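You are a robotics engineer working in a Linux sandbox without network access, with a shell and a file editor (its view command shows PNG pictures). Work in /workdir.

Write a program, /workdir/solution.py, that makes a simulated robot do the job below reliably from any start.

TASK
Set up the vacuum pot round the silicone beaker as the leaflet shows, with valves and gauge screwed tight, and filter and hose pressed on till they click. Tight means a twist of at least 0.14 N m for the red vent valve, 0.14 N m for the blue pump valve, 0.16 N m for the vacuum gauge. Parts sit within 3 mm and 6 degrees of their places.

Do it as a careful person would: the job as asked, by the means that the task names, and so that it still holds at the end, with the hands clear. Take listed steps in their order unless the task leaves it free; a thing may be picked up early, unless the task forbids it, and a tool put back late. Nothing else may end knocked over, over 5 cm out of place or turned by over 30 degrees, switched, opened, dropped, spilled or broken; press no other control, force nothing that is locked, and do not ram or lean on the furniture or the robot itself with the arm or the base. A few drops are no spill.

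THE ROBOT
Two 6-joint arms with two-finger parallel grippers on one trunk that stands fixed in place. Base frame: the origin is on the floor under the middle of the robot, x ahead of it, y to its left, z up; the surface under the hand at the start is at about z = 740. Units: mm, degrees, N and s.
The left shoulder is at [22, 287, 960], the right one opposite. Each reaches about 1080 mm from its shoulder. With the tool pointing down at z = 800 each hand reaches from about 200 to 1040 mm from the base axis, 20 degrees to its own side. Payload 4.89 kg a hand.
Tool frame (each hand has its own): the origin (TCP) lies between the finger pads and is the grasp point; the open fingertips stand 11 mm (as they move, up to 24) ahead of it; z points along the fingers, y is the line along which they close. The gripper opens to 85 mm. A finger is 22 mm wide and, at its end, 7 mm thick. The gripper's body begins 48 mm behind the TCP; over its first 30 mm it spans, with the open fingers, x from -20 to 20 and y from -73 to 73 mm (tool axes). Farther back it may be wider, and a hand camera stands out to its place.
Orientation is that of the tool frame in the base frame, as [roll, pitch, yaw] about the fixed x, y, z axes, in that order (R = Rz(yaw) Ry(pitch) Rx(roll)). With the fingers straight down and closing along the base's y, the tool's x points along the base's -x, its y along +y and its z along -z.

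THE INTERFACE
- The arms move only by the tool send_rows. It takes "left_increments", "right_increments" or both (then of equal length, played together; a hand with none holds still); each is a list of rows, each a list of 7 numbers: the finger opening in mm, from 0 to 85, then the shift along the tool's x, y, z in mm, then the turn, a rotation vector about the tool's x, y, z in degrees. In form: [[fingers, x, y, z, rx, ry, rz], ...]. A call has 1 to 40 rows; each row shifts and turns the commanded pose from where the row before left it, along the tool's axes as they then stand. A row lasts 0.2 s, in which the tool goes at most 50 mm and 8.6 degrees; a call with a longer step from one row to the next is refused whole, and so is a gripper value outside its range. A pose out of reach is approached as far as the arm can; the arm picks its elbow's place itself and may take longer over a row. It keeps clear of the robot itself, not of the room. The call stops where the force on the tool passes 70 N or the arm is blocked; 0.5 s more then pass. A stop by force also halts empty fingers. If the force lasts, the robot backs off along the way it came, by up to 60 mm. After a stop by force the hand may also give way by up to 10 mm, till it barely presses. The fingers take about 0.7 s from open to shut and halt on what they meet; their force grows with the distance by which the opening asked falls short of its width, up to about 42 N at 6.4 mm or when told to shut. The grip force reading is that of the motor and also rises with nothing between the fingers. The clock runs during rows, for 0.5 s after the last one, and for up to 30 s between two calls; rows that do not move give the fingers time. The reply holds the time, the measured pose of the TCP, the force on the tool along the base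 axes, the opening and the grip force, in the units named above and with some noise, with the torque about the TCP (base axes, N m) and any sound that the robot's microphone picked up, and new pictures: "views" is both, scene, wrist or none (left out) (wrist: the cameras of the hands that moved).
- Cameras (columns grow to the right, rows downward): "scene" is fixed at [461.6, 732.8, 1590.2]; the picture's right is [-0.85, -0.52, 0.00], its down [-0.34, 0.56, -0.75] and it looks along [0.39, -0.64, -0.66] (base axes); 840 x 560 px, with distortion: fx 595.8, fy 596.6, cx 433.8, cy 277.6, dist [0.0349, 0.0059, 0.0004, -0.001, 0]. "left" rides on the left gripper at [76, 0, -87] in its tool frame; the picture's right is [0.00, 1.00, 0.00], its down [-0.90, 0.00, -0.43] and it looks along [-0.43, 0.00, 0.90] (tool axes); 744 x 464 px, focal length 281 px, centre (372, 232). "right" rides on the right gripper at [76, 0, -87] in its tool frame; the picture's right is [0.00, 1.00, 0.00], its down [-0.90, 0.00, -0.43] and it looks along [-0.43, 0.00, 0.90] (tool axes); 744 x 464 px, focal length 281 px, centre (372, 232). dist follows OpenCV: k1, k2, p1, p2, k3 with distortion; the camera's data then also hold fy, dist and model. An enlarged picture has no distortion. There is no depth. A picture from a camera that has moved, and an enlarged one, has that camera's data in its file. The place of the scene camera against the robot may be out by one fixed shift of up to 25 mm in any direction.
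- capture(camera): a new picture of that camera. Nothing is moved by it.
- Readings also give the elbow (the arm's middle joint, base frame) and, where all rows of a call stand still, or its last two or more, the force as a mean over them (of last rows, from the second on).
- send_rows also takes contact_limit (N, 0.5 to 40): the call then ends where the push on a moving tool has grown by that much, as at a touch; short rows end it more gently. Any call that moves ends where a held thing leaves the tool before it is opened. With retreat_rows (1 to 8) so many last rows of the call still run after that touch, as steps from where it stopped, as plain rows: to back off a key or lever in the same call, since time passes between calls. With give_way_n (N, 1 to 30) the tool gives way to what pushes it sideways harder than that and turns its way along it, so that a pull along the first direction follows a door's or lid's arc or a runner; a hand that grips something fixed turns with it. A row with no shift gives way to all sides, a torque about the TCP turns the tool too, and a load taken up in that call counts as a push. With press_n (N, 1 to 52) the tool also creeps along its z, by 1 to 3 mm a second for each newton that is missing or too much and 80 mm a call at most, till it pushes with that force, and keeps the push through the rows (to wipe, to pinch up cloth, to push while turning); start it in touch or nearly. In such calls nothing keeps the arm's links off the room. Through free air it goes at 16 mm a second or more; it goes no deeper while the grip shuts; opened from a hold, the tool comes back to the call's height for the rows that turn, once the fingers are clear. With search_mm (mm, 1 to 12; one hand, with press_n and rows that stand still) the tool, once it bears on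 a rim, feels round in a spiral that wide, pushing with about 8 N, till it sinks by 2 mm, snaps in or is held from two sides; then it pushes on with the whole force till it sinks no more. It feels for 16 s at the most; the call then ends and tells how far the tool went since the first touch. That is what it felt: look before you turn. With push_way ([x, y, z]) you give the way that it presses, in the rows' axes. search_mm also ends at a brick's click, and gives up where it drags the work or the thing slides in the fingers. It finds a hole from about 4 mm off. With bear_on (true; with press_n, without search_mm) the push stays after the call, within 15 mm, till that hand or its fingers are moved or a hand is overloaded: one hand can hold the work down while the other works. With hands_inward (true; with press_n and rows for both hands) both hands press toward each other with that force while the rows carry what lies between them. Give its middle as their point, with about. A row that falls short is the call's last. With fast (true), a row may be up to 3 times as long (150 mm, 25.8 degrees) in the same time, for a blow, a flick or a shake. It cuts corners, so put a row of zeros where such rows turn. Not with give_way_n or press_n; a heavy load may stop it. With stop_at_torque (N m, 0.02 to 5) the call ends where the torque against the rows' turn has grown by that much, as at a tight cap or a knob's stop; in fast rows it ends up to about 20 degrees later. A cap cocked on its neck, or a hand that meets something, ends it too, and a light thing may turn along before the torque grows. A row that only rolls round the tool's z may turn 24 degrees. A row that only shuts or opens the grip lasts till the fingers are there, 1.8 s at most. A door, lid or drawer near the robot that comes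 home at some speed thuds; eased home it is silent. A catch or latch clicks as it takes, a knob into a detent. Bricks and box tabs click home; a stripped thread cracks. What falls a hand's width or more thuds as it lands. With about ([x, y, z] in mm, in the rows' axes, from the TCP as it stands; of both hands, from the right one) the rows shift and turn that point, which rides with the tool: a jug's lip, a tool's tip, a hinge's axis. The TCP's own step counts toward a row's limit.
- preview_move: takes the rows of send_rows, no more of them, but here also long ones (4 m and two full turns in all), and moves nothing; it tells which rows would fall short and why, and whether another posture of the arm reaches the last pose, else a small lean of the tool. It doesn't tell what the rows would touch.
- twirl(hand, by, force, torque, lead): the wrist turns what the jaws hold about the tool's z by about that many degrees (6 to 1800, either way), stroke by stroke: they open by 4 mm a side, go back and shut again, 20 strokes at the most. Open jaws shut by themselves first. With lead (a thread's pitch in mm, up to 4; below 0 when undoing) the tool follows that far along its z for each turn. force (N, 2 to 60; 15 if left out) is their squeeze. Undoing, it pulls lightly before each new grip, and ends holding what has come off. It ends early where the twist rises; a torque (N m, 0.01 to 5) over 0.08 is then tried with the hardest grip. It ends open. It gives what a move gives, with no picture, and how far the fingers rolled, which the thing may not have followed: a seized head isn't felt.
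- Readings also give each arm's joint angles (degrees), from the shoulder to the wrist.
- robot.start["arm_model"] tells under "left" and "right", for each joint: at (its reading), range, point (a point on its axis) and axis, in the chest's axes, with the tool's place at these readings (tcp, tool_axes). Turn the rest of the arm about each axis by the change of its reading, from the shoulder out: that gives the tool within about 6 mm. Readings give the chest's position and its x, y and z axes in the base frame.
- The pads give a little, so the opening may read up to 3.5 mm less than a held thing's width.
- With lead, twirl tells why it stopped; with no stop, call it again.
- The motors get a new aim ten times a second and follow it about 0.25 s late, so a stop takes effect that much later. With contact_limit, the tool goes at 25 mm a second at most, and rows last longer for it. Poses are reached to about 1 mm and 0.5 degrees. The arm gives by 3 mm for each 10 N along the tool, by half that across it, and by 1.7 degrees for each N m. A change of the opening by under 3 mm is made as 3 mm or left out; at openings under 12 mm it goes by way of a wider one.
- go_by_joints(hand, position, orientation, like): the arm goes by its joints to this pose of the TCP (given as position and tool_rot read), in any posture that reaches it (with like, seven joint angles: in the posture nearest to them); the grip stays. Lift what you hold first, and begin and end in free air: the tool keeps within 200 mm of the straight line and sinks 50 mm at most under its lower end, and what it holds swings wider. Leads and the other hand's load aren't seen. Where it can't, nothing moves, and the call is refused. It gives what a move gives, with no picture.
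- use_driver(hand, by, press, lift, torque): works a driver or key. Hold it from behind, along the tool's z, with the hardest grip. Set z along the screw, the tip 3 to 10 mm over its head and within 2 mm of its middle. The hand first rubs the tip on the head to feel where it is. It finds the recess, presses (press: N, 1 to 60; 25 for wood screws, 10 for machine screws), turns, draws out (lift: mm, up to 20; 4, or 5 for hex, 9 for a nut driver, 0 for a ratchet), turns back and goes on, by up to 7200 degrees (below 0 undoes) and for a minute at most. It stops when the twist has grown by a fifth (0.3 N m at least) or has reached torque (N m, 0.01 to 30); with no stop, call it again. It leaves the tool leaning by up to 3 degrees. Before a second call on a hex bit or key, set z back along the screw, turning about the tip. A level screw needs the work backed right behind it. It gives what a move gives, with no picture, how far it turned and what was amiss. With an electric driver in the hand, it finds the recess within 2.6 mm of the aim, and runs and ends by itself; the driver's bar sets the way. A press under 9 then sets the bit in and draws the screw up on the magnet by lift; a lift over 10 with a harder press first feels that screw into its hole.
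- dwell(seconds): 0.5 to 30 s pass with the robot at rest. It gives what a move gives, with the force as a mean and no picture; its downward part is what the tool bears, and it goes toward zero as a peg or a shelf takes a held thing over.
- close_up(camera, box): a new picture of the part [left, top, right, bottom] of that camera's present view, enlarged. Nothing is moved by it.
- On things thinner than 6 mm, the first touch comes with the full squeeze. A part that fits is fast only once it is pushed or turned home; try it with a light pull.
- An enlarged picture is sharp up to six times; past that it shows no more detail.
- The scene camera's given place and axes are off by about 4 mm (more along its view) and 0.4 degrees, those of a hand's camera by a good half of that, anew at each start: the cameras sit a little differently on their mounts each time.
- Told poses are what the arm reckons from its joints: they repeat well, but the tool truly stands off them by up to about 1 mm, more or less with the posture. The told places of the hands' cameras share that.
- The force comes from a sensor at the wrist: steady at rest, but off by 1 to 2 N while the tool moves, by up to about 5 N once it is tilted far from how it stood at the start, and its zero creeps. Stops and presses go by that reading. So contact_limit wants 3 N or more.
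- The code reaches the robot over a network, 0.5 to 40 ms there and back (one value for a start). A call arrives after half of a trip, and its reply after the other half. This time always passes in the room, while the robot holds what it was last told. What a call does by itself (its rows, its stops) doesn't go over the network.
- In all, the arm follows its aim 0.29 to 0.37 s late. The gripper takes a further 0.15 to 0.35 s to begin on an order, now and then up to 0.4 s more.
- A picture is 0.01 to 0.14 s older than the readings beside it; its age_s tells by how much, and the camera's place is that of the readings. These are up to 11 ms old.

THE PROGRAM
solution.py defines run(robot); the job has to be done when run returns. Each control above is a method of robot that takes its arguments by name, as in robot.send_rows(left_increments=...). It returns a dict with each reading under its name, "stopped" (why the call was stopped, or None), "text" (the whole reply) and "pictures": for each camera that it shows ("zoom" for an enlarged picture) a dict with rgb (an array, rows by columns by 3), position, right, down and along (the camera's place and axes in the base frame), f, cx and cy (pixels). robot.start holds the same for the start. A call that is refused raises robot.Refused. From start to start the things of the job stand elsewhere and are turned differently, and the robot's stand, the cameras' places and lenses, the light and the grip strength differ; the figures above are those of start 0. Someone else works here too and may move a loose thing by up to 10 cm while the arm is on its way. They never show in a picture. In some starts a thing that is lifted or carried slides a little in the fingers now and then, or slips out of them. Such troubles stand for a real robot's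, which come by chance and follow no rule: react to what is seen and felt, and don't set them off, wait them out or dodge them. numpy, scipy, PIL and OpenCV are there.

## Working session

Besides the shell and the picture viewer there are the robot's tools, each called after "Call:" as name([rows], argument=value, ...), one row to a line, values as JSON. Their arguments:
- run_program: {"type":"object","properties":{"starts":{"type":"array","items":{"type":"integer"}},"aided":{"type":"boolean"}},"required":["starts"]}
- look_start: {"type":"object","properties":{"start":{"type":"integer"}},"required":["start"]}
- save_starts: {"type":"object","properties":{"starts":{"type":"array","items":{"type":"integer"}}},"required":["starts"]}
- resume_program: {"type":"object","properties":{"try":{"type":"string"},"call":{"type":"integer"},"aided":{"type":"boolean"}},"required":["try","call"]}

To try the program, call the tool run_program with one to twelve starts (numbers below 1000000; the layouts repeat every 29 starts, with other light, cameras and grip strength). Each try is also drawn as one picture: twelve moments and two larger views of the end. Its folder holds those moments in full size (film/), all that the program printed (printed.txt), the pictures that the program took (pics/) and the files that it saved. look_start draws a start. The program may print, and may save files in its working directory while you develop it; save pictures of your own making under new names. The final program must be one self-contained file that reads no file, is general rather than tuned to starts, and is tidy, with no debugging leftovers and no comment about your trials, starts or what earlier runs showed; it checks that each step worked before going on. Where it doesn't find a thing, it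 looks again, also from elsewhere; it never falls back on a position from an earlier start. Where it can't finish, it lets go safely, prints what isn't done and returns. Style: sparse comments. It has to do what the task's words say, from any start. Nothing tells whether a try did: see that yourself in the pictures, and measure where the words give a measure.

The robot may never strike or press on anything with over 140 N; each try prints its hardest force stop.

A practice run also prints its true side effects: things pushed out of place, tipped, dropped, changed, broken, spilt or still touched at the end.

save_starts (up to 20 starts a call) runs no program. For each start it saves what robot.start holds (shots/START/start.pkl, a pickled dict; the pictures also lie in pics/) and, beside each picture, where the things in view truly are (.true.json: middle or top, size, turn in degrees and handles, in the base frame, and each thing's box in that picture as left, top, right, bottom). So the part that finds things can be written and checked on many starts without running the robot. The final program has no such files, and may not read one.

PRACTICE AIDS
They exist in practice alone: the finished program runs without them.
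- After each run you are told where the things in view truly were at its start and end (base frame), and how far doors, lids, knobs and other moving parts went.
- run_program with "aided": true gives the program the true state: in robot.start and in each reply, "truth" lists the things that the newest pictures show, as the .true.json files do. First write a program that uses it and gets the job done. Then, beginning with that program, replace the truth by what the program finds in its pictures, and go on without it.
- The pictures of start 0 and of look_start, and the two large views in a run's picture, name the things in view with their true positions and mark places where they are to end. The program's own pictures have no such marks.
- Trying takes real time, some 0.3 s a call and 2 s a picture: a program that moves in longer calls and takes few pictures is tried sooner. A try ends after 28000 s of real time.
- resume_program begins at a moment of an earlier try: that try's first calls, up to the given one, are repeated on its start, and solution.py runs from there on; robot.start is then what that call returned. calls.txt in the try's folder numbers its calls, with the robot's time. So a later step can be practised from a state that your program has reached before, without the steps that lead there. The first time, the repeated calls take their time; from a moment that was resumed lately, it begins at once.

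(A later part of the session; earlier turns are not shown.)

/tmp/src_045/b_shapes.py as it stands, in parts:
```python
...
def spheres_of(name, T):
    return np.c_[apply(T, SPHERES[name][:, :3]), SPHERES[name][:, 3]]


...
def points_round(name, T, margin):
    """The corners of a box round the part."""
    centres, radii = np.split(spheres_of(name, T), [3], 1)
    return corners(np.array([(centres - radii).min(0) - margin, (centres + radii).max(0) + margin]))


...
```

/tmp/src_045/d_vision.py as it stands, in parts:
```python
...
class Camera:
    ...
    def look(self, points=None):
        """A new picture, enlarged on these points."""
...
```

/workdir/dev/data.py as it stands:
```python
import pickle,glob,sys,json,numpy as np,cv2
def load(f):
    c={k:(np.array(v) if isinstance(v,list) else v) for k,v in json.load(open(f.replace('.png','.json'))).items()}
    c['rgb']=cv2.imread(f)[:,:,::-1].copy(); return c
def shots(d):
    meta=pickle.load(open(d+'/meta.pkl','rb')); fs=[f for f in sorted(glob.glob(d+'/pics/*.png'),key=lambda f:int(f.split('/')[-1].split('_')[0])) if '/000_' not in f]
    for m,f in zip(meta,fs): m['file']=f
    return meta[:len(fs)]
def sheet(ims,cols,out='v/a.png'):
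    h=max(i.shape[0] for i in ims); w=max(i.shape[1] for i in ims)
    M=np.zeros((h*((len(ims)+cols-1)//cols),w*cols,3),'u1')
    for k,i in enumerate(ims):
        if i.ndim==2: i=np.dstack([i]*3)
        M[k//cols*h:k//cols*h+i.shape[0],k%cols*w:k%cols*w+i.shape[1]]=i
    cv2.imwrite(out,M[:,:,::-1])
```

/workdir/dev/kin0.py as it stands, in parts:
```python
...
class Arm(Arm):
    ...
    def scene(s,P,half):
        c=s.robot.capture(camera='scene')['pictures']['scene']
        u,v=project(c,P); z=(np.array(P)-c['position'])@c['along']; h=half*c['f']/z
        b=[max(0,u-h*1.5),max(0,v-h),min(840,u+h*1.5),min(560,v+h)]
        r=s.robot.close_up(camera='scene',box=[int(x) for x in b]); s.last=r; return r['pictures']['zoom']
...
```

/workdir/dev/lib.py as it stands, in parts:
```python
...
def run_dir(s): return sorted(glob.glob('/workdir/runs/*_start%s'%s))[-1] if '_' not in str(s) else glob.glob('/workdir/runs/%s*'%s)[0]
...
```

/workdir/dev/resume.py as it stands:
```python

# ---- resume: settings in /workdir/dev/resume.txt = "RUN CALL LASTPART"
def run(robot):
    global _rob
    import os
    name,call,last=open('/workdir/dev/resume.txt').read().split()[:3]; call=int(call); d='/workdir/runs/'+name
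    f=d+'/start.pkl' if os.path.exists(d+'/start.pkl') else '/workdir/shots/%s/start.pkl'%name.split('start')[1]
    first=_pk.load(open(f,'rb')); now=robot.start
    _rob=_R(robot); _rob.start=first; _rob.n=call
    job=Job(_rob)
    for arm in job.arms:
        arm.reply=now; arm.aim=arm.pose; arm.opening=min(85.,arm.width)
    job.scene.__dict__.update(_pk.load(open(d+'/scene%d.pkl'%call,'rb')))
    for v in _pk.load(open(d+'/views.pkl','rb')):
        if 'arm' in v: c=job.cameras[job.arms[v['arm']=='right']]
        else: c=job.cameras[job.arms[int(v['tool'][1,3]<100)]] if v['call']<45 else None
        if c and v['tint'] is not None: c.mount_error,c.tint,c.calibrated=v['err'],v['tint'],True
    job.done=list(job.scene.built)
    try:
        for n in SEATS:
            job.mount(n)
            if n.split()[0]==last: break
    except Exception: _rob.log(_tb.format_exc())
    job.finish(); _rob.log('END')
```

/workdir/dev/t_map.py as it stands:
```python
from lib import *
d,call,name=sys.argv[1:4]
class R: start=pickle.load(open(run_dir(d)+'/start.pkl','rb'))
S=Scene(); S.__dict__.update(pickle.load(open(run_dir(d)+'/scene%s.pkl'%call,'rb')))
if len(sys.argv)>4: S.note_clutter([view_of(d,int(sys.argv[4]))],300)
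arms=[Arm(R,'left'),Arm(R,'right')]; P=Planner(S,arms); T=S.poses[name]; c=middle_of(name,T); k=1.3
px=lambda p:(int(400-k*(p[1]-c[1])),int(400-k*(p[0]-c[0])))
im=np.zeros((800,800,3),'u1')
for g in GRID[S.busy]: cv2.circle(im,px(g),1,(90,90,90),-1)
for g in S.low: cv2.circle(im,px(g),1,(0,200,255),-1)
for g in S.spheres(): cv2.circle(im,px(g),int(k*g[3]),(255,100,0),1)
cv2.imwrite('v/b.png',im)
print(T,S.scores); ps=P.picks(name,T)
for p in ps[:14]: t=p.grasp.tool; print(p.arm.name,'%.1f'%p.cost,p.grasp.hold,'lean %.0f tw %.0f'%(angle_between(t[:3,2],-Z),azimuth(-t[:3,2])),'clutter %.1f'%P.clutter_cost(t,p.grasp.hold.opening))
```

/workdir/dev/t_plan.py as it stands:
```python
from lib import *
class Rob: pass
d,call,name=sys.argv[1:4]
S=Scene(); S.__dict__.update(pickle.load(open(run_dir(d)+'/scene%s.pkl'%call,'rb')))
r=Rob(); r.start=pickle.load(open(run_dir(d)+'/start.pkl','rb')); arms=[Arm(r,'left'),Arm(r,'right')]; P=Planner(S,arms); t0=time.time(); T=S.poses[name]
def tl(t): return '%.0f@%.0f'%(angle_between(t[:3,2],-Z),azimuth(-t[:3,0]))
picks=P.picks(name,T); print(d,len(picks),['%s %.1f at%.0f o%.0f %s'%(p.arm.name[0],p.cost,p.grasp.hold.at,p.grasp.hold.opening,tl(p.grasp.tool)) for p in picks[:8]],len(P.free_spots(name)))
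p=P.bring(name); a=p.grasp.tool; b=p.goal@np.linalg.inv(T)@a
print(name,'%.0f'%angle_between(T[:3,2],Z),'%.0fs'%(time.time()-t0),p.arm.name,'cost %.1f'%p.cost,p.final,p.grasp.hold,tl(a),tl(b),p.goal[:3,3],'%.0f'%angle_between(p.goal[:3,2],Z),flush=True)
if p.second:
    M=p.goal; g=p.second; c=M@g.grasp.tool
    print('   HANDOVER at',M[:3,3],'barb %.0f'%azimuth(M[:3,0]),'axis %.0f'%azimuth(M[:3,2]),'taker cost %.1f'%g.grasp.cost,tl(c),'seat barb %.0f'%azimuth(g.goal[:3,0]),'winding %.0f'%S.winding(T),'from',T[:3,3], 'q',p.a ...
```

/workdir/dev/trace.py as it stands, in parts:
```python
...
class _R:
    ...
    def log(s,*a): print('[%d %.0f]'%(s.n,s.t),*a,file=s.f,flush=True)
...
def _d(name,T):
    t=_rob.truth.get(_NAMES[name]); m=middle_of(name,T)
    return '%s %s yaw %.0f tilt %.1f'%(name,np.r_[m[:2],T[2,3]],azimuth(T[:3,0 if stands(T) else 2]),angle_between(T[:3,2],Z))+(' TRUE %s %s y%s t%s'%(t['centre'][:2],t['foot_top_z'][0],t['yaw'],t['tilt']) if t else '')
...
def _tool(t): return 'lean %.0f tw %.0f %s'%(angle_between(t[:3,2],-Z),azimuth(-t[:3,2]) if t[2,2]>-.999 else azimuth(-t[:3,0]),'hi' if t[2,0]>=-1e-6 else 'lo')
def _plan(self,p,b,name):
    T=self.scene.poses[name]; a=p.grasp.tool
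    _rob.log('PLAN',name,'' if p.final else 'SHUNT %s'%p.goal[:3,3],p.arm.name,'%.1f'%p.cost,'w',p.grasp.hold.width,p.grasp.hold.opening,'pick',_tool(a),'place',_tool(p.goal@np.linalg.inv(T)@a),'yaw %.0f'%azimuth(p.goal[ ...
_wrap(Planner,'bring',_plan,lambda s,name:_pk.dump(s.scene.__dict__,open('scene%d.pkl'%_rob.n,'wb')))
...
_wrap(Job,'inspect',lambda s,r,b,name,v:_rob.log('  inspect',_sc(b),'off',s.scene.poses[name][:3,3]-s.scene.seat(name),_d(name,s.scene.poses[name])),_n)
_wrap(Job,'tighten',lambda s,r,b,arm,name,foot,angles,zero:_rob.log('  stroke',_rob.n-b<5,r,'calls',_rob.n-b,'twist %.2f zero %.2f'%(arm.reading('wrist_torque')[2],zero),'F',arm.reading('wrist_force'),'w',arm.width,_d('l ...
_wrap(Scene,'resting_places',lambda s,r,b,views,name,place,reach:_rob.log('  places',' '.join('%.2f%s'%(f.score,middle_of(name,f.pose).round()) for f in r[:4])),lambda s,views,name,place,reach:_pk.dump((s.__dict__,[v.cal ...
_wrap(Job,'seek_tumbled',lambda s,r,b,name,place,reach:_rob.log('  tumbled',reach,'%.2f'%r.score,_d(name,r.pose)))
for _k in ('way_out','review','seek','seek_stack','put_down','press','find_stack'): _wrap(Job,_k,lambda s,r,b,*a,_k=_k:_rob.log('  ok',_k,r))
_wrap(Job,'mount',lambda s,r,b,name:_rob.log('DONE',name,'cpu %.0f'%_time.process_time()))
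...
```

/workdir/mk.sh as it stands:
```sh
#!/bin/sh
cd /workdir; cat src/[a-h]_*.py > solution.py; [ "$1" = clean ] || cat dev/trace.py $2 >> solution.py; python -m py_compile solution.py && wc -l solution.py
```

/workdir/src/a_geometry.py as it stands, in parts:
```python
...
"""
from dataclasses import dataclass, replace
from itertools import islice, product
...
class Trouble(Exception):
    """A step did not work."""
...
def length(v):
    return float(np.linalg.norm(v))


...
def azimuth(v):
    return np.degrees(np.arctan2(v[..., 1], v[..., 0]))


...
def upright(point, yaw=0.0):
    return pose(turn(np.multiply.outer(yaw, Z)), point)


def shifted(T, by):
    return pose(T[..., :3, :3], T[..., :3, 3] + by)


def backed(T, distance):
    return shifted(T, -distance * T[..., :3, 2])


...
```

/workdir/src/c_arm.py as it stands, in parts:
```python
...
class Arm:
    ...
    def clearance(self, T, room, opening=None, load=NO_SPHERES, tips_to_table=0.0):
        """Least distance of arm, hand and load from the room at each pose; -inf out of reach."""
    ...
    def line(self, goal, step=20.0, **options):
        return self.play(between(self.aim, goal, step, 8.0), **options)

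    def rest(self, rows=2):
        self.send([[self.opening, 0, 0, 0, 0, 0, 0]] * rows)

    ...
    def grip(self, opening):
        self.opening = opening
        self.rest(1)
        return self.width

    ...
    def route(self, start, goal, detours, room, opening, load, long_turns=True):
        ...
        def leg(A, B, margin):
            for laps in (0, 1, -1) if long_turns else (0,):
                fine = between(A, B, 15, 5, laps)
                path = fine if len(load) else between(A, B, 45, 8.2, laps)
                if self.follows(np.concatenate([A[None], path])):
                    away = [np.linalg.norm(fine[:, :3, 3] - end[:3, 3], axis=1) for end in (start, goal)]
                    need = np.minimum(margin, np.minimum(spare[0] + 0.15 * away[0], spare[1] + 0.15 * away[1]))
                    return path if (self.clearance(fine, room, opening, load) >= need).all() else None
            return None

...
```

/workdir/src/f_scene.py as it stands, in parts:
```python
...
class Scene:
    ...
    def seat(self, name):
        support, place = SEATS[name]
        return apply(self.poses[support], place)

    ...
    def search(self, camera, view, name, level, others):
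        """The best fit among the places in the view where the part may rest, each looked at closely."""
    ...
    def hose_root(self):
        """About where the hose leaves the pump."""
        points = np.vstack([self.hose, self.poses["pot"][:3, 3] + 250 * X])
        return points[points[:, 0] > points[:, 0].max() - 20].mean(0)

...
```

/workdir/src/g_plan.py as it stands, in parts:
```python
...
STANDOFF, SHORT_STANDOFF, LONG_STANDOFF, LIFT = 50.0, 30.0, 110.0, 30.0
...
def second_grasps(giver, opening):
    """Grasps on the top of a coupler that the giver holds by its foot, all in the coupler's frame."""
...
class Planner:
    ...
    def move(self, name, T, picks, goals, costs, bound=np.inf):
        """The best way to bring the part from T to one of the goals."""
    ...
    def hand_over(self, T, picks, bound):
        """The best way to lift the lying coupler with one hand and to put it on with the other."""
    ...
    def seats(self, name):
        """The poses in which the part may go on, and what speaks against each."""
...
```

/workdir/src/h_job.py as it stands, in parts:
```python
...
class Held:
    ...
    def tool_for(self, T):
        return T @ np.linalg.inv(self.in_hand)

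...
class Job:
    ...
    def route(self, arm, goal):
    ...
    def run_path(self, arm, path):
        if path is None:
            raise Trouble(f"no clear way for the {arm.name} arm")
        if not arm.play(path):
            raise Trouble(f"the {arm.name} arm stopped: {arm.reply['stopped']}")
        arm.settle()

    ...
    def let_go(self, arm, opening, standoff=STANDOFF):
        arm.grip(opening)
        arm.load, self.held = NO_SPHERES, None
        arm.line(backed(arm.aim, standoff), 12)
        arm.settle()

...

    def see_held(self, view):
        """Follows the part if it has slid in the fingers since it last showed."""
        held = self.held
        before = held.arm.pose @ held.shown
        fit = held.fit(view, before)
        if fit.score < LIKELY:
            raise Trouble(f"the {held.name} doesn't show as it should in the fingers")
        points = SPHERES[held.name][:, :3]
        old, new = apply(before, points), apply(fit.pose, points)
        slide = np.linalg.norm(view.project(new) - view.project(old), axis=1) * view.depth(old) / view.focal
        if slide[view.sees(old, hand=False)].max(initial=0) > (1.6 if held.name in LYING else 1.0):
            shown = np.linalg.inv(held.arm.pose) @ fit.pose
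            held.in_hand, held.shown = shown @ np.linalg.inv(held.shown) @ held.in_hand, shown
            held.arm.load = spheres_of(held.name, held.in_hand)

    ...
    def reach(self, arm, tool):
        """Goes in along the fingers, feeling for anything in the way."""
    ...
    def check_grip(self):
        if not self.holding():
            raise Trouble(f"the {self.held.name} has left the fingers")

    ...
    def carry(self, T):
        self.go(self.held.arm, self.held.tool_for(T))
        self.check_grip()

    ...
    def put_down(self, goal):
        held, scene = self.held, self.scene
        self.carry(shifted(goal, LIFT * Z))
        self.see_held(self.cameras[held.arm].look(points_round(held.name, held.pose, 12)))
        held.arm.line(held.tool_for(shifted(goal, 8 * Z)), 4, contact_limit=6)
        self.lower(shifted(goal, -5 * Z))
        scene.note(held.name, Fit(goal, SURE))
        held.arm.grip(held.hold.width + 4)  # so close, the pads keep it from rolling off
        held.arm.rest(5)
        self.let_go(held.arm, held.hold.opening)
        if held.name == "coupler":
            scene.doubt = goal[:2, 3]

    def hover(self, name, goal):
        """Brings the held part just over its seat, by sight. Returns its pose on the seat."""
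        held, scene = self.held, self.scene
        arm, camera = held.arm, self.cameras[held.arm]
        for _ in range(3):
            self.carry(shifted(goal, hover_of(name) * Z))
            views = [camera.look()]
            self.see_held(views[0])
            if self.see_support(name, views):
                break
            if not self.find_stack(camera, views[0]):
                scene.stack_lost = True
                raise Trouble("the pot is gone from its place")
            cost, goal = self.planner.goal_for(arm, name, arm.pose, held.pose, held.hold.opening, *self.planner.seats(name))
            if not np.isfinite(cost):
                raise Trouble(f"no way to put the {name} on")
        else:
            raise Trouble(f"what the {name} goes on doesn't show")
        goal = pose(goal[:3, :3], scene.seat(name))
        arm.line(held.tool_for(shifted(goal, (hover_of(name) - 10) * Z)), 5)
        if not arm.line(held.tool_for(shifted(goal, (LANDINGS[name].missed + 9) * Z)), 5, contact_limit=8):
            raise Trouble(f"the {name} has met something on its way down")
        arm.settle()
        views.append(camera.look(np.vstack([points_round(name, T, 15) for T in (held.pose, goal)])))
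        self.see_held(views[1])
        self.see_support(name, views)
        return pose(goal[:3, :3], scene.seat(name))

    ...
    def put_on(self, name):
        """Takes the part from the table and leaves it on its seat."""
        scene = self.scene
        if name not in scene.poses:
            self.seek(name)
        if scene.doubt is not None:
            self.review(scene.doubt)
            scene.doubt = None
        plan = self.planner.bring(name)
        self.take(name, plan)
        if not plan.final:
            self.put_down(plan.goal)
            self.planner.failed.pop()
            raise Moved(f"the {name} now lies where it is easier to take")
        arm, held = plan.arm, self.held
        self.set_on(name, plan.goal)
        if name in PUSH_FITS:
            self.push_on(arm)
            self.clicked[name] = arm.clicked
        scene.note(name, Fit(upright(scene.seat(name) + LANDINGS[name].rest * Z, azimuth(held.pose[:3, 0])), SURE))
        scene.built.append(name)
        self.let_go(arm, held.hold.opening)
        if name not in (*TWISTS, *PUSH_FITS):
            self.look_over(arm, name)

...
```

```bash
cd /workdir; export OMP_NUM_THREADS=1; python - <<'E'
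import sys; sys.path.insert(0,'dev'); from ed import sub
sub('c','''                    return path if (self.clearance(fine, room, opening, load) >= need).all() else None
''','''                    clear = ((self.clearance(fine[::step], room, opening, load) >= need[::step]).all() for step in (-7, 1))
                    return path if all(clear) else None
''')
sub('a','''from dataclasses import''','''from contextlib import suppress
from dataclasses import''')
sub('h','''        self.see_held(self.cameras[held.arm].look(points_round(held.name, held.pose, 12)))
        held.arm.line(held.tool_for(shifted(goal, 8 * Z)), 4, contact_limit=6)
''','''        with suppress(Trouble):
            self.see_held(self.look_at_held())
        held.arm.line(held.tool_for(shifted(goal, 8 * Z)), 4, contact_limit=6)
''')
sub('h','''    def see_held(self, view):''','''    def look_at_held(self):
        return self.cameras[self.held.arm].look(points_round(self.held.name, self.held.pose, 12))

    def see_held(self, view):''')
sub('h','''    def hover(self, name, goal):''','''    def hand_over(self, plan):
        """Passes the held part to the other hand, which takes it by its top."""
        held, taker, wanted = self.held, plan.second.arm, plan.second.grasp
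        self.carry(plan.goal)
        self.see_held(self.look_at_held())
        tools = [grasp.tool for grasp in second_grasps(np.linalg.inv(held.in_hand), held.hold.opening)
                 if grasp.tool[:3, 0] @ wanted.tool[:3, 0] > 0]
        if not tools:
            raise Trouble(f"too little of the {held.name} stands out of the fingers")
        tool = held.pose @ min(tools, key=lambda tool: length((tool - wanted.tool)[:3, :3]))
        taker.opening = wanted.hold.opening
        self.run_path(taker, self.route(taker, backed(tool, LONG_STANDOFF)))
        self.reach(taker, tool)
        if not -4 < taker.grip(0) - wanted.hold.width < 2.5:
            taker.grip(wanted.hold.opening)
            taker.line(backed(tool, LONG_STANDOFF), 12)
            held.arm.rest()
            raise Trouble(f"the second grip on the {held.name} has the wrong width")
        in_hand = np.linalg.inv(taker.pose) @ held.pose
        self.let_go(held.arm, held.hold.opening, LONG_STANDOFF)
        standing = upright(np.r_[held.origin[:2, 3], self.scene.table], azimuth(held.origin[:3, 0]))
        self.held = Held(held.name, taker, wanted.hold, in_hand, standing, in_hand)
        taker.load, taker.sounds = spheres_of(held.name, in_hand), ""
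        taker.rest()
        self.check_grip()
        self.see_held(self.look_at_held())

    def hover(self, name, goal):''')
sub('h','''        if not plan.final:
''','''        if plan.second:
            self.hand_over(plan)
            plan = plan.second
        if not plan.final:
''')
sub('dev/trace.py','''_d('lid',s.scene.poses['lid']).split('TRUE')[1])''','''_d('lid',s.scene.poses['lid']).split('TRUE')[-1])''')
sub('dev/trace.py','''    _rob.log('PLAN',name,''','''    if p.second: _rob.log('HANDOVER at',p.goal[:3,3],'barb %.0f'%azimuth(p.goal[:3,0]),'taker',_tool(p.goal@p.second.grasp.tool),'%.1f'%p.second.grasp.cost,'seat barb %.0f'%azimuth(p.second.goal[:3,0]))
    _rob.log('PLAN',name,''')
sub('dev/trace.py',"""'press','find_stack')""","""'press','find_stack','hand_over')""")
E
echo "046_start135 379 coupler" > dev/resume.txt; ./mk.sh x dev/resume.py; time python dev/t_plan.py 046_start128 503 coupler; grep -n "PLAN coupler" runs/046_start135/trace.txt | head -2
```

```text
2216 solution.py
046_start128 13 ['r 2.0 at10 o32 45@9', 'r 2.7 at10 o32 30@9', 'r 3.4 at10 o26 45@9', 'r 3.7 at10 o26 30@9', 'r 4.4 at10 o26 46@-1', 'r 4.5 at10 o26 31@3', 'r 4.7 at6 o26 45@9', 'r 4.7 at6 o26 30@9'] 8
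coupler 90 10s right cost 9.7 True Hold(at=10.3, floor=2.5, width=18.7, opening=32, squeeze=0.0) 45@9 45@109 [ 736.08  -96.98 1091.61] 90
   HANDOVER at [ 736.08  -96.98 1091.61] barb 19 axis 109 taker cost 2.4 90@-146 seat barb -0 winding -118 from [943.28 -79.35 886.64] q [[   2.   36.   54.   74.   47. -113.]] [[ 14.  44.  90. 225.  48. -92.]]
113:[379 818] PLAN coupler SHUNT [ 705.  -184.9  885.6] right 8.7 w 18.7 32 pick lean 45 tw -152 lo place lean 45 tw -107 lo yaw -17
121:[409 866] PLAN coupler  right 9.9 w 18.7 34 pick lean 15 tw 107 hi place lean 15 tw 131 hi yaw -49
real	0m10.609s
user	0m9.988s
sys	0m0.211s
```

Call:
resume_program(try="046_start135", call=379, aided=true)

```text
start 135: the program ran to its end; ended at 949 s after 67 calls; force stops 0; side effects: none; picture: runs/047_start135/film.png
truly, at the start (base frame, mm): vacuum pot middle [705.0, 84.0, 929.0], turned -93.0 degrees; silicone beaker middle [649.0, -98.0, 918.0], turned -41.0 degrees; rubber gasket middle [890.0, 320.0, 887.0], turned -90.0 degrees; acrylic lid middle [652.0, 404.0, 899.0], turned -35.0 degrees; red vent valve middle [795.0, -210.0, 891.0], turned 105.0 degrees; blue pump valve middle [739.0, -130.0, 891.0], turned 97.0 degrees; vacuum gauge middle [595.0, -200.0, 897.0], turned 124.0 degrees; air filter middle [666.0, -193.0, 887.0], turned 7.0 degrees; blue hose coupler middle [909.0, -174.0, 886.0], turned -61.0 degrees
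truly, at the end (base frame, mm): vacuum pot middle [705.0, 84.0, 929.0], turned -93.0 degrees; silicone beaker middle [705.0, 84.0, 926.0], turned -40.0 degrees; rubber gasket middle [705.0, 86.0, 982.0], turned -92.0 degrees; acrylic lid middle [704.0, 87.0, 1005.0], turned -94.0 degrees; red vent valve middle [708.0, 147.0, 1029.0], turned -177.0 degrees; blue pump valve middle [700.0, 27.0, 1029.0], turned -176.0 degrees; vacuum gauge middle [704.0, 87.0, 1038.0], turned 135.0 degrees; air filter middle [708.0, 147.0, 1059.0], turned 179.0 degrees; blue hose coupler middle [704.0, 30.0, 1059.0], turned -54.0 degrees
```

```bash
cd /workdir; cut -c1-200 runs/047_start135/trace.txt; cat runs/047_start135/printed.txt
```

```text
[379 0] DONE beaker cpu 2
[379 0] DONE gasket cpu 2
[379 0] DONE lid cpu 2
[379 0] DONE red valve cpu 2
[379 0] DONE blue valve cpu 2
[379 0] DONE gauge cpu 2
[379 0] DONE filter cpu 2
[379 0] HANDOVER at [ 699.6 -191.8 1011.8] barb 22 taker lean 54 tw 108 hi 0.2 seat barb -4
[379 0] PLAN coupler  right 4.9 w 18.7 32 pick lean 30 tw -152 hi place lean 66 tw -72 hi yaw 22
[382 828]   locate 0.64 0.64 by [ 0.3 -0.3  0.3] coupler [ 907.1 -170.2  885.9] yaw 29 tilt 91.0 TRUE [909.0, -174.0] 875.0 y-61.0 t90
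[386 836]   took 0.50 shown 0.49 [0. 0. 0.] 0.0 w 18.8 coupler [ 907.4 -170.2  885.9] yaw 28 tilt 91.1 TRUE [910.0, -175.0] 904.0 y-60.0 t90 F [-0.2  1.  -1.2]
[389 843]   held 0.59 [0.9 0.2 0.6] 0.1  coupler [ 695.1 -177.5 1011.7] yaw 108 tilt 54.2 TRUE [699.0, -175.0] 999.0 y-33.0 t63
[398 863]   held 0.49 [ 0.3 -0.1  3.9] 0.5 SLID coupler [ 696.3 -181.1 1009.1] yaw 107 tilt 54.0 TRUE [700.0, -177.0] 997.0 y-37.0 t56
[398 863]   ok hand_over None
[403 871]   held 0.44 [0.9 0.6 1. ] 1.7  coupler [ 699.7   28.7 1112. ] yaw -4 tilt 0.2 TRUE [705.0, 30.0] 1113.0 y-78.0 t5
[403 871]   support True 0.71 0.61 by [-1.6  0.1 -0.8] seat [ 698.    28.4 1041. ] blue valve [ 698.    28.4 1001.3] yaw -0 tilt 0.0 TRUE [700.0, 27.0] 1002.0 y-176.0 t0
[407 876]   held 0.38 [-0.   0.1 -0.5] 0.0  coupler [ 698.2   28.2 1063.4] yaw -4 tilt 0.3 TRUE [703.0, 29.0] 1064.0 y-78.0 t5
[407 876]   support True 0.63 0.42 by [ 0.1 -0.2  0.1] seat [ 698.1   28.2 1041.1] blue valve [ 698.1   28.2 1001.4] yaw -0 tilt 0.0 TRUE [700.0, 27.0] 1002.0 y-176.0 t0
[409 882]   lower [ 0.6  7.3 12.5] F [0.6 0.2 1.4]
[411 885]   lower [ 0.1  0.6 12.5] F [ 0.4 -0.3  1.8]
[413 888]   lower [-2.2 -0.1 12.7] F [0.7 0.5 1.5]
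[415 892]   lower [ 2.2 -0.3 11.1] F [0.2 0.3 0.5]
[417 895]   lower [-0.3 -2.  12.4] F [0.4 0.6 2.1]
[419 898]   lower [-0.1  1.8 12.7] F [ 0.3 -0.3  2.2]
[421 902]   lower [-2.6 -2.2 12.7] F [0.  0.  2.6]
[423 905]   lower [-2.1  1.4 12.8] F [-0.3 -0.3  2.2]
[425 908]   lower [-4.5 -0.2 12.8] F [-0.2 -0.3  1.6]
[427 912]   lower [ 1.4 -2.9 12.6] F [ 0.5 -0.1  1.4]
[429 916]   lower [ 1.6  1.3 12.2] F [ 0.8 -0.8  1.9]
[431 920]   lower [ 4.  -1.1  8. ] F [ 1.7 -0.6 -1. ]
[435 926]   pushed False [ 3.5 -1.6 -1.2] F [ 0.2  3.8 16.3]
[438 931] STROKE coupler left 1 lean 0 tw -0 hi
[441 935]   support True 0.71 0.44 by [-0.9 -0.4 -0.1] seat [ 697.2   27.8 1040.9] blue valve [ 697.2   27.8 1001.2] yaw -1 tilt 0.0 TRUE [700.0, 27.0] 1002.0 y-176.0 t0
[443 942]     > left ['heard: snap'] F [-6.2 -0.6 27.4] w 0.0
[444 944]   ok press None
[444 944] DONE coupler cpu 10
[446 949] END
```

View /workdir/runs/047_start135/film.png

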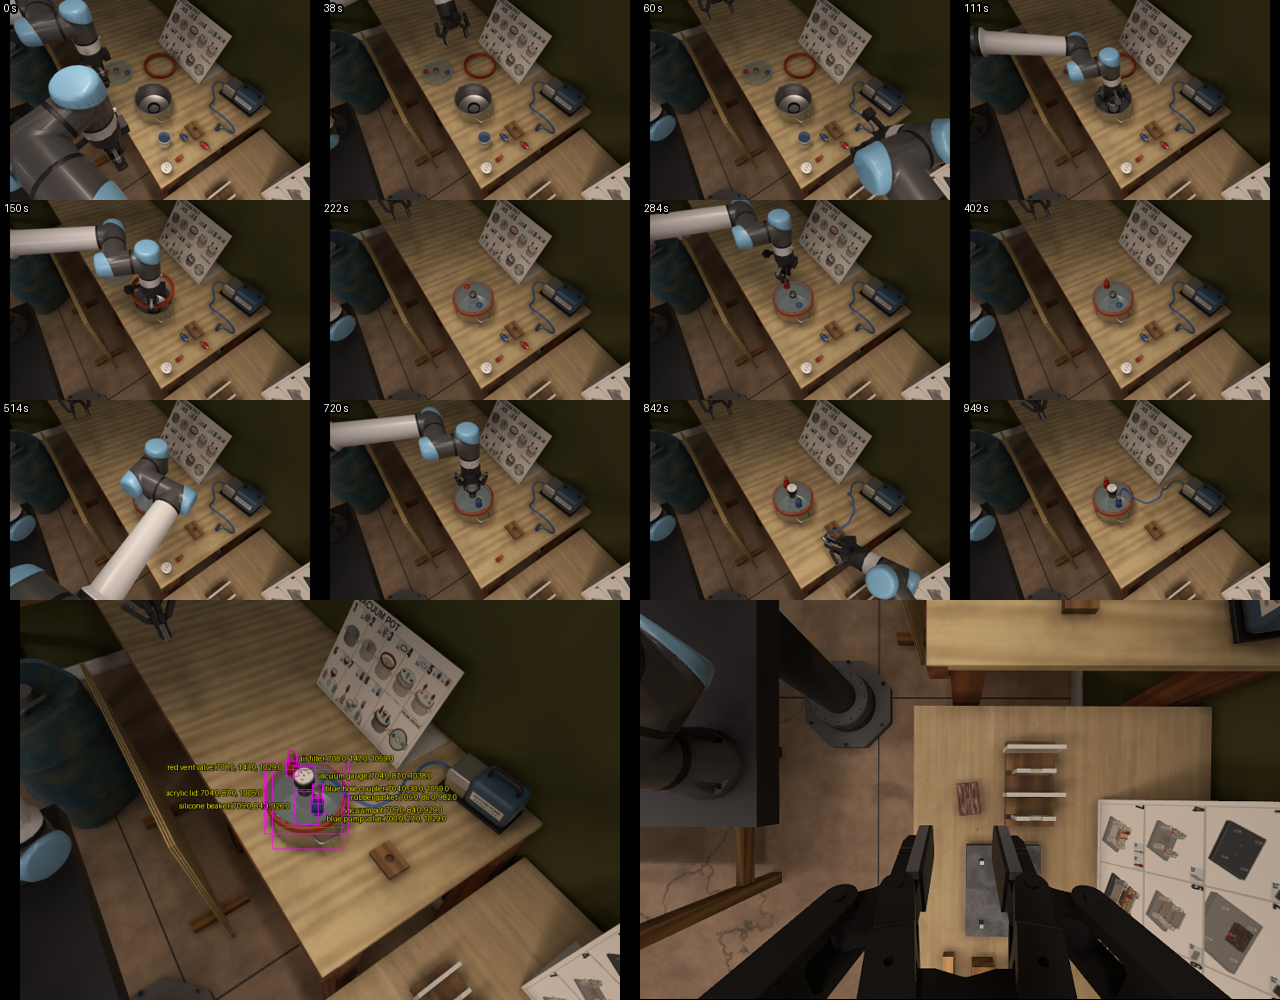

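```bash
cd /workdir; export OMP_NUM_THREADS=1; python - <<'E'
import sys; sys.path.insert(0,'dev'); from ed import sub
sub('h','''abs(sight @ axis) > 0.87''','''abs(sight @ axis) > 0.79''')
sub('h','''sorted(product(range(-3, 4), repeat=2), key=lambda step: np.hypot(step[0] + 0.1, 1.6 * step[1]))[:21]''','''sorted(product(range(-4, 5), repeat=2), key=lambda step: np.hypot(step[0] + 0.1, 1.8 * step[1]))[:27]''')
E
./mk.sh
python - <<'E' > /tmp/list.txt
import glob,re,os
best={}
for d in sorted(glob.glob('/workdir/runs/*_start*')):
    f=d+'/trace.txt'
    if not os.path.exists(f) or not os.path.exists(d+'/start.pkl') or int(d.split('/')[-1][:3])==47: continue
    m=re.search(r'\[(\d+) \d+\] PLAN coupler',open(f).read())
    if m and os.path.exists(d+'/scene%s.pkl'%m[1]): best[int(d.split('start')[1])%29]=(d.split('/')[-1],m[1])
for k in sorted(best): print(*best[k],'coupler')
E
wc -l /tmp/list.txt; cat /tmp/list.txt | xargs -P2 -L1 sh -c 'python dev/t_plan.py $0 $1 $2 2>&1 | tail -n +2 | sed "s/^/$0 /; s/Hold(\(at=[0-9.]*\).*)/\1/" | cut -c1-200'
```

```text
2192 solution.py
20 /tmp/list.txt
040_start117   File "/workdir/dev/t_plan.py", line 7, in <module>
040_start117     picks=P.picks(name,T); print(d,len(picks),['%s %.1f at%.0f o%.0f %s'%(p.arm.name[0],p.cost,p.grasp.hold.at,p.grasp.hold.opening,tl(p.grasp.tool)) for p in picks[:8]],len(P.free_spots(
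040_start117                                                                                                                                                                               ~~~~~~~~~~~~^
040_start117   File "/workdir/src/g_plan.py", line 263, in free_spots
040_start117     points = np.float32([T[:2, 3] for T in scene.poses.values()] + list(scene.first_places.values()))
040_start117                                                                         ^^^^^^^^^^^^^^^^^^^^^^^^^
040_start117 AttributeError: 'list' object has no attribute 'values'
040_start116   File "/workdir/dev/t_plan.py", line 7, in <module>
040_start116     picks=P.picks(name,T); print(d,len(picks),['%s %.1f at%.0f o%.0f %s'%(p.arm.name[0],p.cost,p.grasp.hold.at,p.grasp.hold.opening,tl(p.grasp.tool)) for p in picks[:8]],len(P.free_spots(
040_start116                                                                                                                                                                               ~~~~~~~~~~~~^
040_start116   File "/workdir/src/g_plan.py", line 263, in free_spots
040_start116     points = np.float32([T[:2, 3] for T in scene.poses.values()] + list(scene.first_places.values()))
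040_start116                                                                         ^^^^^^^^^^^^^^^^^^^^^^^^^
040_start116 AttributeError: 'list' object has no attribute 'values'
040_start118   File "/workdir/dev/t_plan.py", line 7, in <module>
040_start118     picks=P.picks(name,T); print(d,len(picks),['%s %.1f at%.0f o%.0f %s'%(p.arm.name[0],p.cost,p.grasp.hold.at,p.grasp.hold.opening,tl(p.grasp.tool)) for p in picks[:8]],len(P.free_spots(
040_start118                                                                                                                                                                               ~~~~~~~~~~~~^
040_start118   File "/workdir/src/g_plan.py", line 263, in free_spots
040_start118     points = np.float32([T[:2, 3] for T in scene.poses.values()] + list(scene.first_places.values()))
040_start118                                                                         ^^^^^^^^^^^^^^^^^^^^^^^^^
040_start118 AttributeError: 'list' object has no attribute 'values'
040_start120   File "/workdir/dev/t_plan.py", line 7, in <module>
040_start120     picks=P.picks(name,T); print(d,len(picks),['%s %.1f at%.0f o%.0f %s'%(p.arm.name[0],p.cost,p.grasp.hold.at,p.grasp.hold.opening,tl(p.grasp.tool)) for p in picks[:8]],len(P.free_spots(
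040_start120                                                                                                                                                                               ~~~~~~~~~~~~^
040_start120   File "/workdir/src/g_plan.py", line 263, in free_spots
040_start120     points = np.float32([T[:2, 3] for T in scene.poses.values()] + list(scene.first_places.values()))
040_start120                                                                         ^^^^^^^^^^^^^^^^^^^^^^^^^
040_start120 AttributeError: 'list' object has no attribute 'values'
040_start121   File "/workdir/dev/t_plan.py", line 7, in <module>
040_start121     picks=P.picks(name,T); print(d,len(picks),['%s %.1f at%.0f o%.0f %s'%(p.arm.name[0],p.cost,p.grasp.hold.at,p.grasp.hold.opening,tl(p.grasp.tool)) for p in picks[:8]],len(P.free_spots(
040_start121                                                                                                                                                                               ~~~~~~~~~~~~^
040_start121   File "/workdir/src/g_plan.py", line 263, in free_spots
040_start121     points = np.float32([T[:2, 3] for T in scene.poses.values()] + list(scene.first_places.values()))
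040_start121                                                                         ^^^^^^^^^^^^^^^^^^^^^^^^^
040_start121 AttributeError: 'list' object has no attribute 'values'
045_start180 coupler 90 1s right cost 2.6 True at=10.3 45@78 45@-89 [ 721.84  103.91 1039.17] 0
040_start123   File "/workdir/dev/t_plan.py", line 7, in <module>
040_start123     picks=P.picks(name,T); print(d,len(picks),['%s %.1f at%.0f o%.0f %s'%(p.arm.name[0],p.cost,p.grasp.hold.at,p.grasp.hold.opening,tl(p.grasp.tool)) for p in picks[:8]],len(P.free_spots(
040_start123                                                                                                                                                                               ~~~~~~~~~~~~^
040_start123   File "/workdir/src/g_plan.py", line 263, in free_spots
040_start123     points = np.float32([T[:2, 3] for T in scene.poses.values()] + list(scene.first_places.values()))
040_start123                                                                         ^^^^^^^^^^^^^^^^^^^^^^^^^
040_start123 AttributeError: 'list' object has no attribute 'values'
040_start125   File "/workdir/dev/t_plan.py", line 7, in <module>
040_start125     picks=P.picks(name,T); print(d,len(picks),['%s %.1f at%.0f o%.0f %s'%(p.arm.name[0],p.cost,p.grasp.hold.at,p.grasp.hold.opening,tl(p.grasp.tool)) for p in picks[:8]],len(P.free_spots(
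040_start125                                                                                                                                                                               ~~~~~~~~~~~~^
040_start125   File "/workdir/src/g_plan.py", line 263, in free_spots
040_start125     points = np.float32([T[:2, 3] for T in scene.poses.values()] + list(scene.first_places.values()))
040_start125                                                                         ^^^^^^^^^^^^^^^^^^^^^^^^^
040_start125 AttributeError: 'list' object has no attribute 'values'
040_start127   File "/workdir/dev/t_plan.py", line 7, in <module>
040_start127     picks=P.picks(name,T); print(d,len(picks),['%s %.1f at%.0f o%.0f %s'%(p.arm.name[0],p.cost,p.grasp.hold.at,p.grasp.hold.opening,tl(p.grasp.tool)) for p in picks[:8]],len(P.free_spots(
040_start127                                                                                                                                                                               ~~~~~~~~~~~~^
040_start127   File "/workdir/src/g_plan.py", line 263, in free_spots
040_start127     points = np.float32([T[:2, 3] for T in scene.poses.values()] + list(scene.first_places.values()))
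040_start127                                                                         ^^^^^^^^^^^^^^^^^^^^^^^^^
040_start127 AttributeError: 'list' object has no attribute 'values'
045_start182 coupler 91 5s right cost 5.3 True at=10.3 18@-66 76@-125 [ 810.03  -36.49 1041.48] 0
046_start129 coupler 90 2s right cost 4.7 True at=10.3 15@-109 75@-124 [ 722.13    2.72 1042.29] 0
046_start128 coupler 90 7s right cost 9.7 True at=10.3 45@9 45@109 [ 736.08  -96.98 1091.61] 90
046_start128    HANDOVER at [ 736.08  -96.98 1091.61] barb 19 axis 109 taker cost 2.4 90@-146 seat barb -0 winding -118 from [943.28 -79.35 886.64] q [[   2.   36.   54.   74.   47. -113.]] [[ 14.  44
046_start130 coupler 90 5s right cost 4.7 True at=10.3 30@-131 66@-71 [ 657.05 -104.94 1011.93] 54
046_start130    HANDOVER at [ 657.05 -104.94 1011.93] barb 21 axis 109 taker cost 0.2 54@21 seat barb -0 winding -48 from [580.43  -7.07 886.22] q [[-3. 32. 78. 68. 33. 44.]] [[ 18.  27.  98. 164.  50
046_start131 coupler 90 6s right cost 3.4 True at=10.3 46@39 45@-100 [ 741.18   16.85 1041.01] 0
046_start132 coupler 90 2s right cost 1.3 True at=10.3 45@13 45@-97 [ 716.66  123.03 1041.73] 0
046_start133 coupler 90 2s right cost 9.0 True at=6.300000000000001 18@99 34@-61 [ 657.92 -112.33 1012.61] 72
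046_start133    HANDOVER at [ 657.92 -112.33 1012.61] barb 31 axis 122 taker cost 0.5 72@31 seat barb -7 winding 163 from [874.39 -61.36 886.16] q [[ 7. 35. 59. 70. 65. 59.]] [[ 19.  34. 106. 208.  53
046_start135 coupler 90 4s right cost 4.9 True at=10.3 30@-152 66@-72 [ 699.57 -191.76 1011.8 ] 54
046_start135    HANDOVER at [ 699.57 -191.76 1011.8 ] barb 22 axis 108 taker cost 0.2 54@22 seat barb -4 winding -102 from [ 891.36 -178.45  885.55] q [[-10.  37.  68.  58.  37.  37.]] [[ 24.  37.  81
046_start136 coupler 90 5s right cost 8.8 True at=10.3 30@-136 66@-76 [ 718.06 -147.6  1091.3 ] 54
046_start136    HANDOVER at [ 718.06 -147.6  1091.3 ] barb 13 axis 104 taker cost 1.0 54@1 seat barb 128 winding -61 from [ 699.06 -150.3   887.2 ] q [[-7. 34. 62. 57. 32. 46.]] [[ 16.  37.  64. 117. 
046_start139 coupler 88 2s right cost 1.3 True at=10.3 45@-19 43@101 [ 758.66   -1.97 1041.37] 0
046_start137 coupler 90 10s right cost 17.4 False at= 45@-102 45@-57 [ 772.84 -146.44  887.19] 90
```

```bash
cd /workdir; export OMP_NUM_THREADS=1; sed -i 's/^r=Rob(); r.start/S.first_places=S.first_places if isinstance(S.first_places,dict) else {}\nr=Rob(); r.start/' dev/t_plan.py; grep "^040" /tmp/list.txt | xargs -P2 -L1 sh -c 'python dev/t_plan.py $0 $1 $2 2>&1 | tail -n +2 | sed "s/^/$0 /; s/Hold(\(at=[0-9.]*\).*)/\1/" | cut -c1-170'; grep "136\|137" /tmp/list.txt;  python dev/t_map.py $(grep start136 /tmp/list.txt) | tail -6; cp v/b.png v/b1.png; python dev/t_map.py $(grep start137 /tmp/list.txt) | tail -14; python - <<'E'
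import cv2,numpy as np
a=cv2.imread('v/b1.png')[:650,:550]; b=cv2.imread('v/b.png')[:650,:550]; cv2.imwrite('v/c.png',np.hstack([a,b]))
E
```

```text
040_start117 coupler 0 0s right cost 3.3 True at=20 15@-101 15@-138 [ 650.66  -35.08 1042.05] 0
040_start116 coupler 90 2s right cost 1.4 True at=10.3 45@75 45@-101 [ 781.41  -32.34 1042.81] 0
040_start118 coupler 90 2s right cost 3.7 True at=10.3 30@-60 60@-129 [ 793.32  -26.86 1042.18] 0
040_start121 coupler 90 1s right cost 3.8 True at=10.3 46@-69 45@98 [ 656.02  -31.76 1042.28] 0
040_start120 coupler 90 3s right cost 2.1 True at=10.3 45@76 45@-81 [ 739.13    1.45 1042.62] 0
040_start123 coupler 90 1s right cost 2.4 True at=10.3 45@125 45@107 [ 714.32   45.65 1042.5 ] 0
040_start125 coupler 90 2s right cost 3.4 True at=10.3 46@-20 45@100 [ 775.6   -33.07 1042.3 ] 0
040_start127 coupler 89 1s right cost 3.2 True at=10.3 45@-141 44@-65 [ 676.64  -21.86 1041.94] 0
046_start136 451 coupler
046_start137 397 coupler
right 0.7 Hold(at=10.3, floor=2.5, width=18.7, opening=32, squeeze=0.0) lean 15 tw -136 clutter 0.0
right 0.7 Hold(at=10.3, floor=2.5, width=18.7, opening=32, squeeze=0.0) lean 15 tw -136 clutter 0.0
right 0.8 Hold(at=10.3, floor=2.5, width=18.7, opening=32, squeeze=0.0) lean 15 tw 44 clutter 0.0
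left 0.8 Hold(at=10.3, floor=2.5, width=18.7, opening=32, squeeze=0.0) lean 45 tw -136 clutter 0.0
right 0.8 Hold(at=10.3, floor=2.5, width=18.7, opening=32, squeeze=0.0) lean 0 tw 0 clutter 0.0
left 0.8 Hold(at=10.3, floor=2.5, width=18.7, opening=32, squeeze=0.0) lean 0 tw 0 clutter 0.0
right 1.3 Hold(at=np.float64(17.65), floor=2.5, width=np.float64(35.3), opening=np.float64(51.3), squeeze=0.0) lean 45 tw -102 clutter 0.0
right 1.3 Hold(at=np.float64(17.65), floor=2.5, width=np.float64(35.3), opening=np.float64(51.3), squeeze=0.0) lean 45 tw -102 clutter 0.0
right 1.5 Hold(at=np.float64(17.65), floor=2.5, width=np.float64(35.3), opening=np.float64(51.3), squeeze=0.0) lean 30 tw -102 clutter 0.0
right 1.5 Hold(at=np.float64(17.65), floor=2.5, width=np.float64(35.3), opening=np.float64(51.3), squeeze=0.0) lean 30 tw -102 clutter 0.0
right 2.7 Hold(at=10.3, floor=2.5, width=18.7, opening=25.7, squeeze=0.0) lean 18 tw -159 clutter 0.0
right 2.8 Hold(at=np.float64(17.65), floor=2.5, width=np.float64(35.3), opening=np.float64(42.3), squeeze=0.0) lean 45 tw -102 clutter 0.0
right 2.8 Hold(at=np.float64(17.65), floor=2.5, width=np.float64(35.3), opening=np.float64(42.3), squeeze=0.0) lean 45 tw -102 clutter 0.0
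right 3.0 Hold(at=np.float64(17.65), floor=2.5, width=np.float64(35.3), opening=np.float64(42.3), squeeze=0.0) lean 30 tw -102 clutter 0.0
right 3.0 Hold(at=np.float64(17.65), floor=2.5, width=np.float64(35.3), opening=np.float64(42.3), squeeze=0.0) lean 30 tw -102 clutter 0.0
right 3.3 Hold(at=np.float64(17.65), floor=2.5, width=np.float64(35.3), opening=np.float64(42.3), squeeze=0.0) lean 35 tw -102 clutter 0.0
right 3.3 Hold(at=np.float64(17.65), floor=2.5, width=np.float64(35.3), opening=np.float64(42.3), squeeze=0.0) lean 35 tw -102 clutter 0.0
right 3.4 Hold(at=6.300000000000001, floor=2.5, width=18.7, opening=25.7, squeeze=0.0) lean 18 tw -159 clutter 0.0
right 3.4 Hold(at=np.float64(17.65), floor=2.5, width=np.float64(35.3), opening=np.float64(42.3), squeeze=0.0) lean 55 tw -102 clutter 0.0
right 3.5 Hold(at=np.float64(17.65), floor=2.5, width=np.float64(35.3), opening=np.float64(42.3), squeeze=0.0) lean 40 tw -102 clutter 0.0
```

View /workdir/v/c.png

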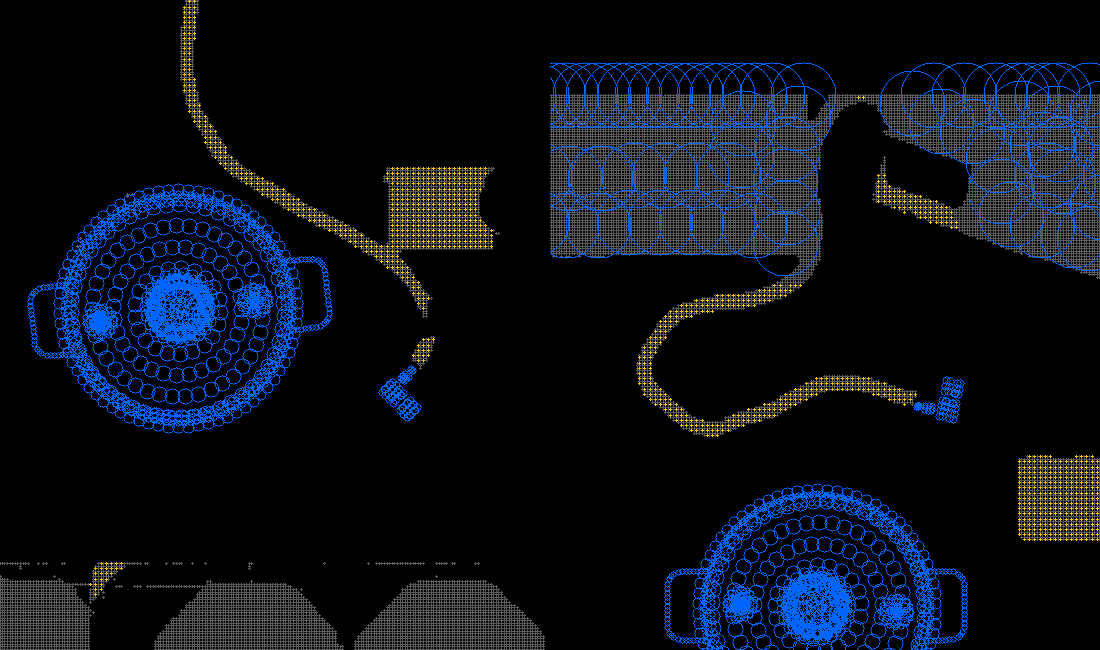

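```bash
cd /workdir; export OMP_NUM_THREADS=1; python - <<'E'
import sys; sys.path.insert(0,'dev'); from ed import sub
sub('g','''"coupler": (-4,)}''','''"coupler": (-4, -7)}''')
sub('g','''T[:3, 2] > -0.1 and''','''T[:3, 2] > -0.3 and''')
E
python dev/t_plan.py 046_start137 397 coupler | cut -c1-220; cat > dev/t_ho1.py <<'E'
from lib import *
class Rob: pass
d,call,name=sys.argv[1:4]
S=Scene(); S.__dict__.update(pickle.load(open(run_dir(d)+'/scene%s.pkl'%call,'rb')))
S.first_places=S.first_places if isinstance(S.first_places,dict) else {}
r=Rob(); r.start=pickle.load(open(run_dir(d)+'/start.pkl','rb')); arms=[Arm(r,'left'),Arm(r,'right')]; P=Planner(S,arms); T=S.poses[name]
print('root',S.hose_root(),'seat',S.seat(name)); G,c=P.seats(name); print(azimuth(G[:,:3,0]).round(),c)
picks=P.picks(name,T); print('direct',P.move(name,T,picks,G,c).cost)
def w(f):
    def g(self,*a,**k):
        r=f(self,*a,**k); print('   ',f.__name__,a[0].name,r if f.__name__!='goal_for' else (r[0],a[-2].min(),a[2][:3,3] if 0 else '')); return r
    return g
for n in ('can_meet','leads_hose','goal_for'): setattr(Planner,n,w(getattr(Planner,n)))
P.hand_over(T,picks,np.inf)
E
python dev/t_ho1.py 046_start136 451 coupler | head -50
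```

```text
046_start137 20 ['r 1.3 at18 o51 45@-102', 'r 1.3 at18 o51 45@78', 'r 1.5 at18 o51 30@-102', 'r 1.5 at18 o51 30@78', 'r 2.7 at10 o26 18@165', 'r 2.8 at18 o42 45@-102', 'r 2.8 at18 o42 45@78', 'r 3.0 at18 o42 30@-102'] 8
coupler 90 4s right cost 9.8 True Hold(at=6.300000000000001, floor=2.5, width=18.7, opening=25.7, squeeze=0.0) 18@165 40@104 [ 770.91 -173.52 1010.56] 36
   HANDOVER at [ 770.91 -173.52 1010.56] barb 17 axis 108 taker cost 2.4 39@-154 seat barb -3 winding 59 from [950.81 -78.41 887.14] q [[  -4.   33.   71.   98.   51. -108.]] [[  27.   41.   64.  142.   77. -127.]]
root [1158.92  -21.54  888.  ] seat [ 788.06  -26.35 1041.3 ]
[   8.   23.   38.   53.   68.  128.  143.  158.  173. -172. -157. -142. -127. -112.  -97.  -82.  -67.  -52.  -37.  -22.   -7.] [0.   0.94 1.11 1.28 1.44 2.89 3.73 4.57 5.41 5.48 4.64 3.8  2.96 2.11 1.79 1.62 1.46 1.29 1.12 0.96 0.79]
direct inf
    can_meet right False
    can_meet right True
    can_meet left False
    can_meet right True
    can_meet left False
    can_meet right True
    can_meet left False
    can_meet right True
    can_meet left False
    can_meet right True
    can_meet left False
    can_meet right True
    can_meet left False
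    can_meet right True
    can_meet left True
    leads_hose right True
    goal_for left (inf, np.float64(4.249426748384716), '')
    can_meet right True
    can_meet left False
    can_meet right True
    can_meet left False
    can_meet right False
    can_meet right True
    can_meet left False
    can_meet right True
    can_meet left False
    can_meet right True
    can_meet left True
    leads_hose right True
    goal_for left (inf, np.float64(4.324710270943823), '')
    can_meet right True
    can_meet left False
    can_meet right False
    can_meet right False
    can_meet right True
    can_meet left True
    leads_hose right True
    goal_for left (inf, np.float64(4.3875707696374056), '')
    can_meet right True
    can_meet left False
    can_meet right True
    can_meet left False
    can_meet right True
    can_meet left False
    can_meet right False
    can_meet right False
    can_meet right False
```

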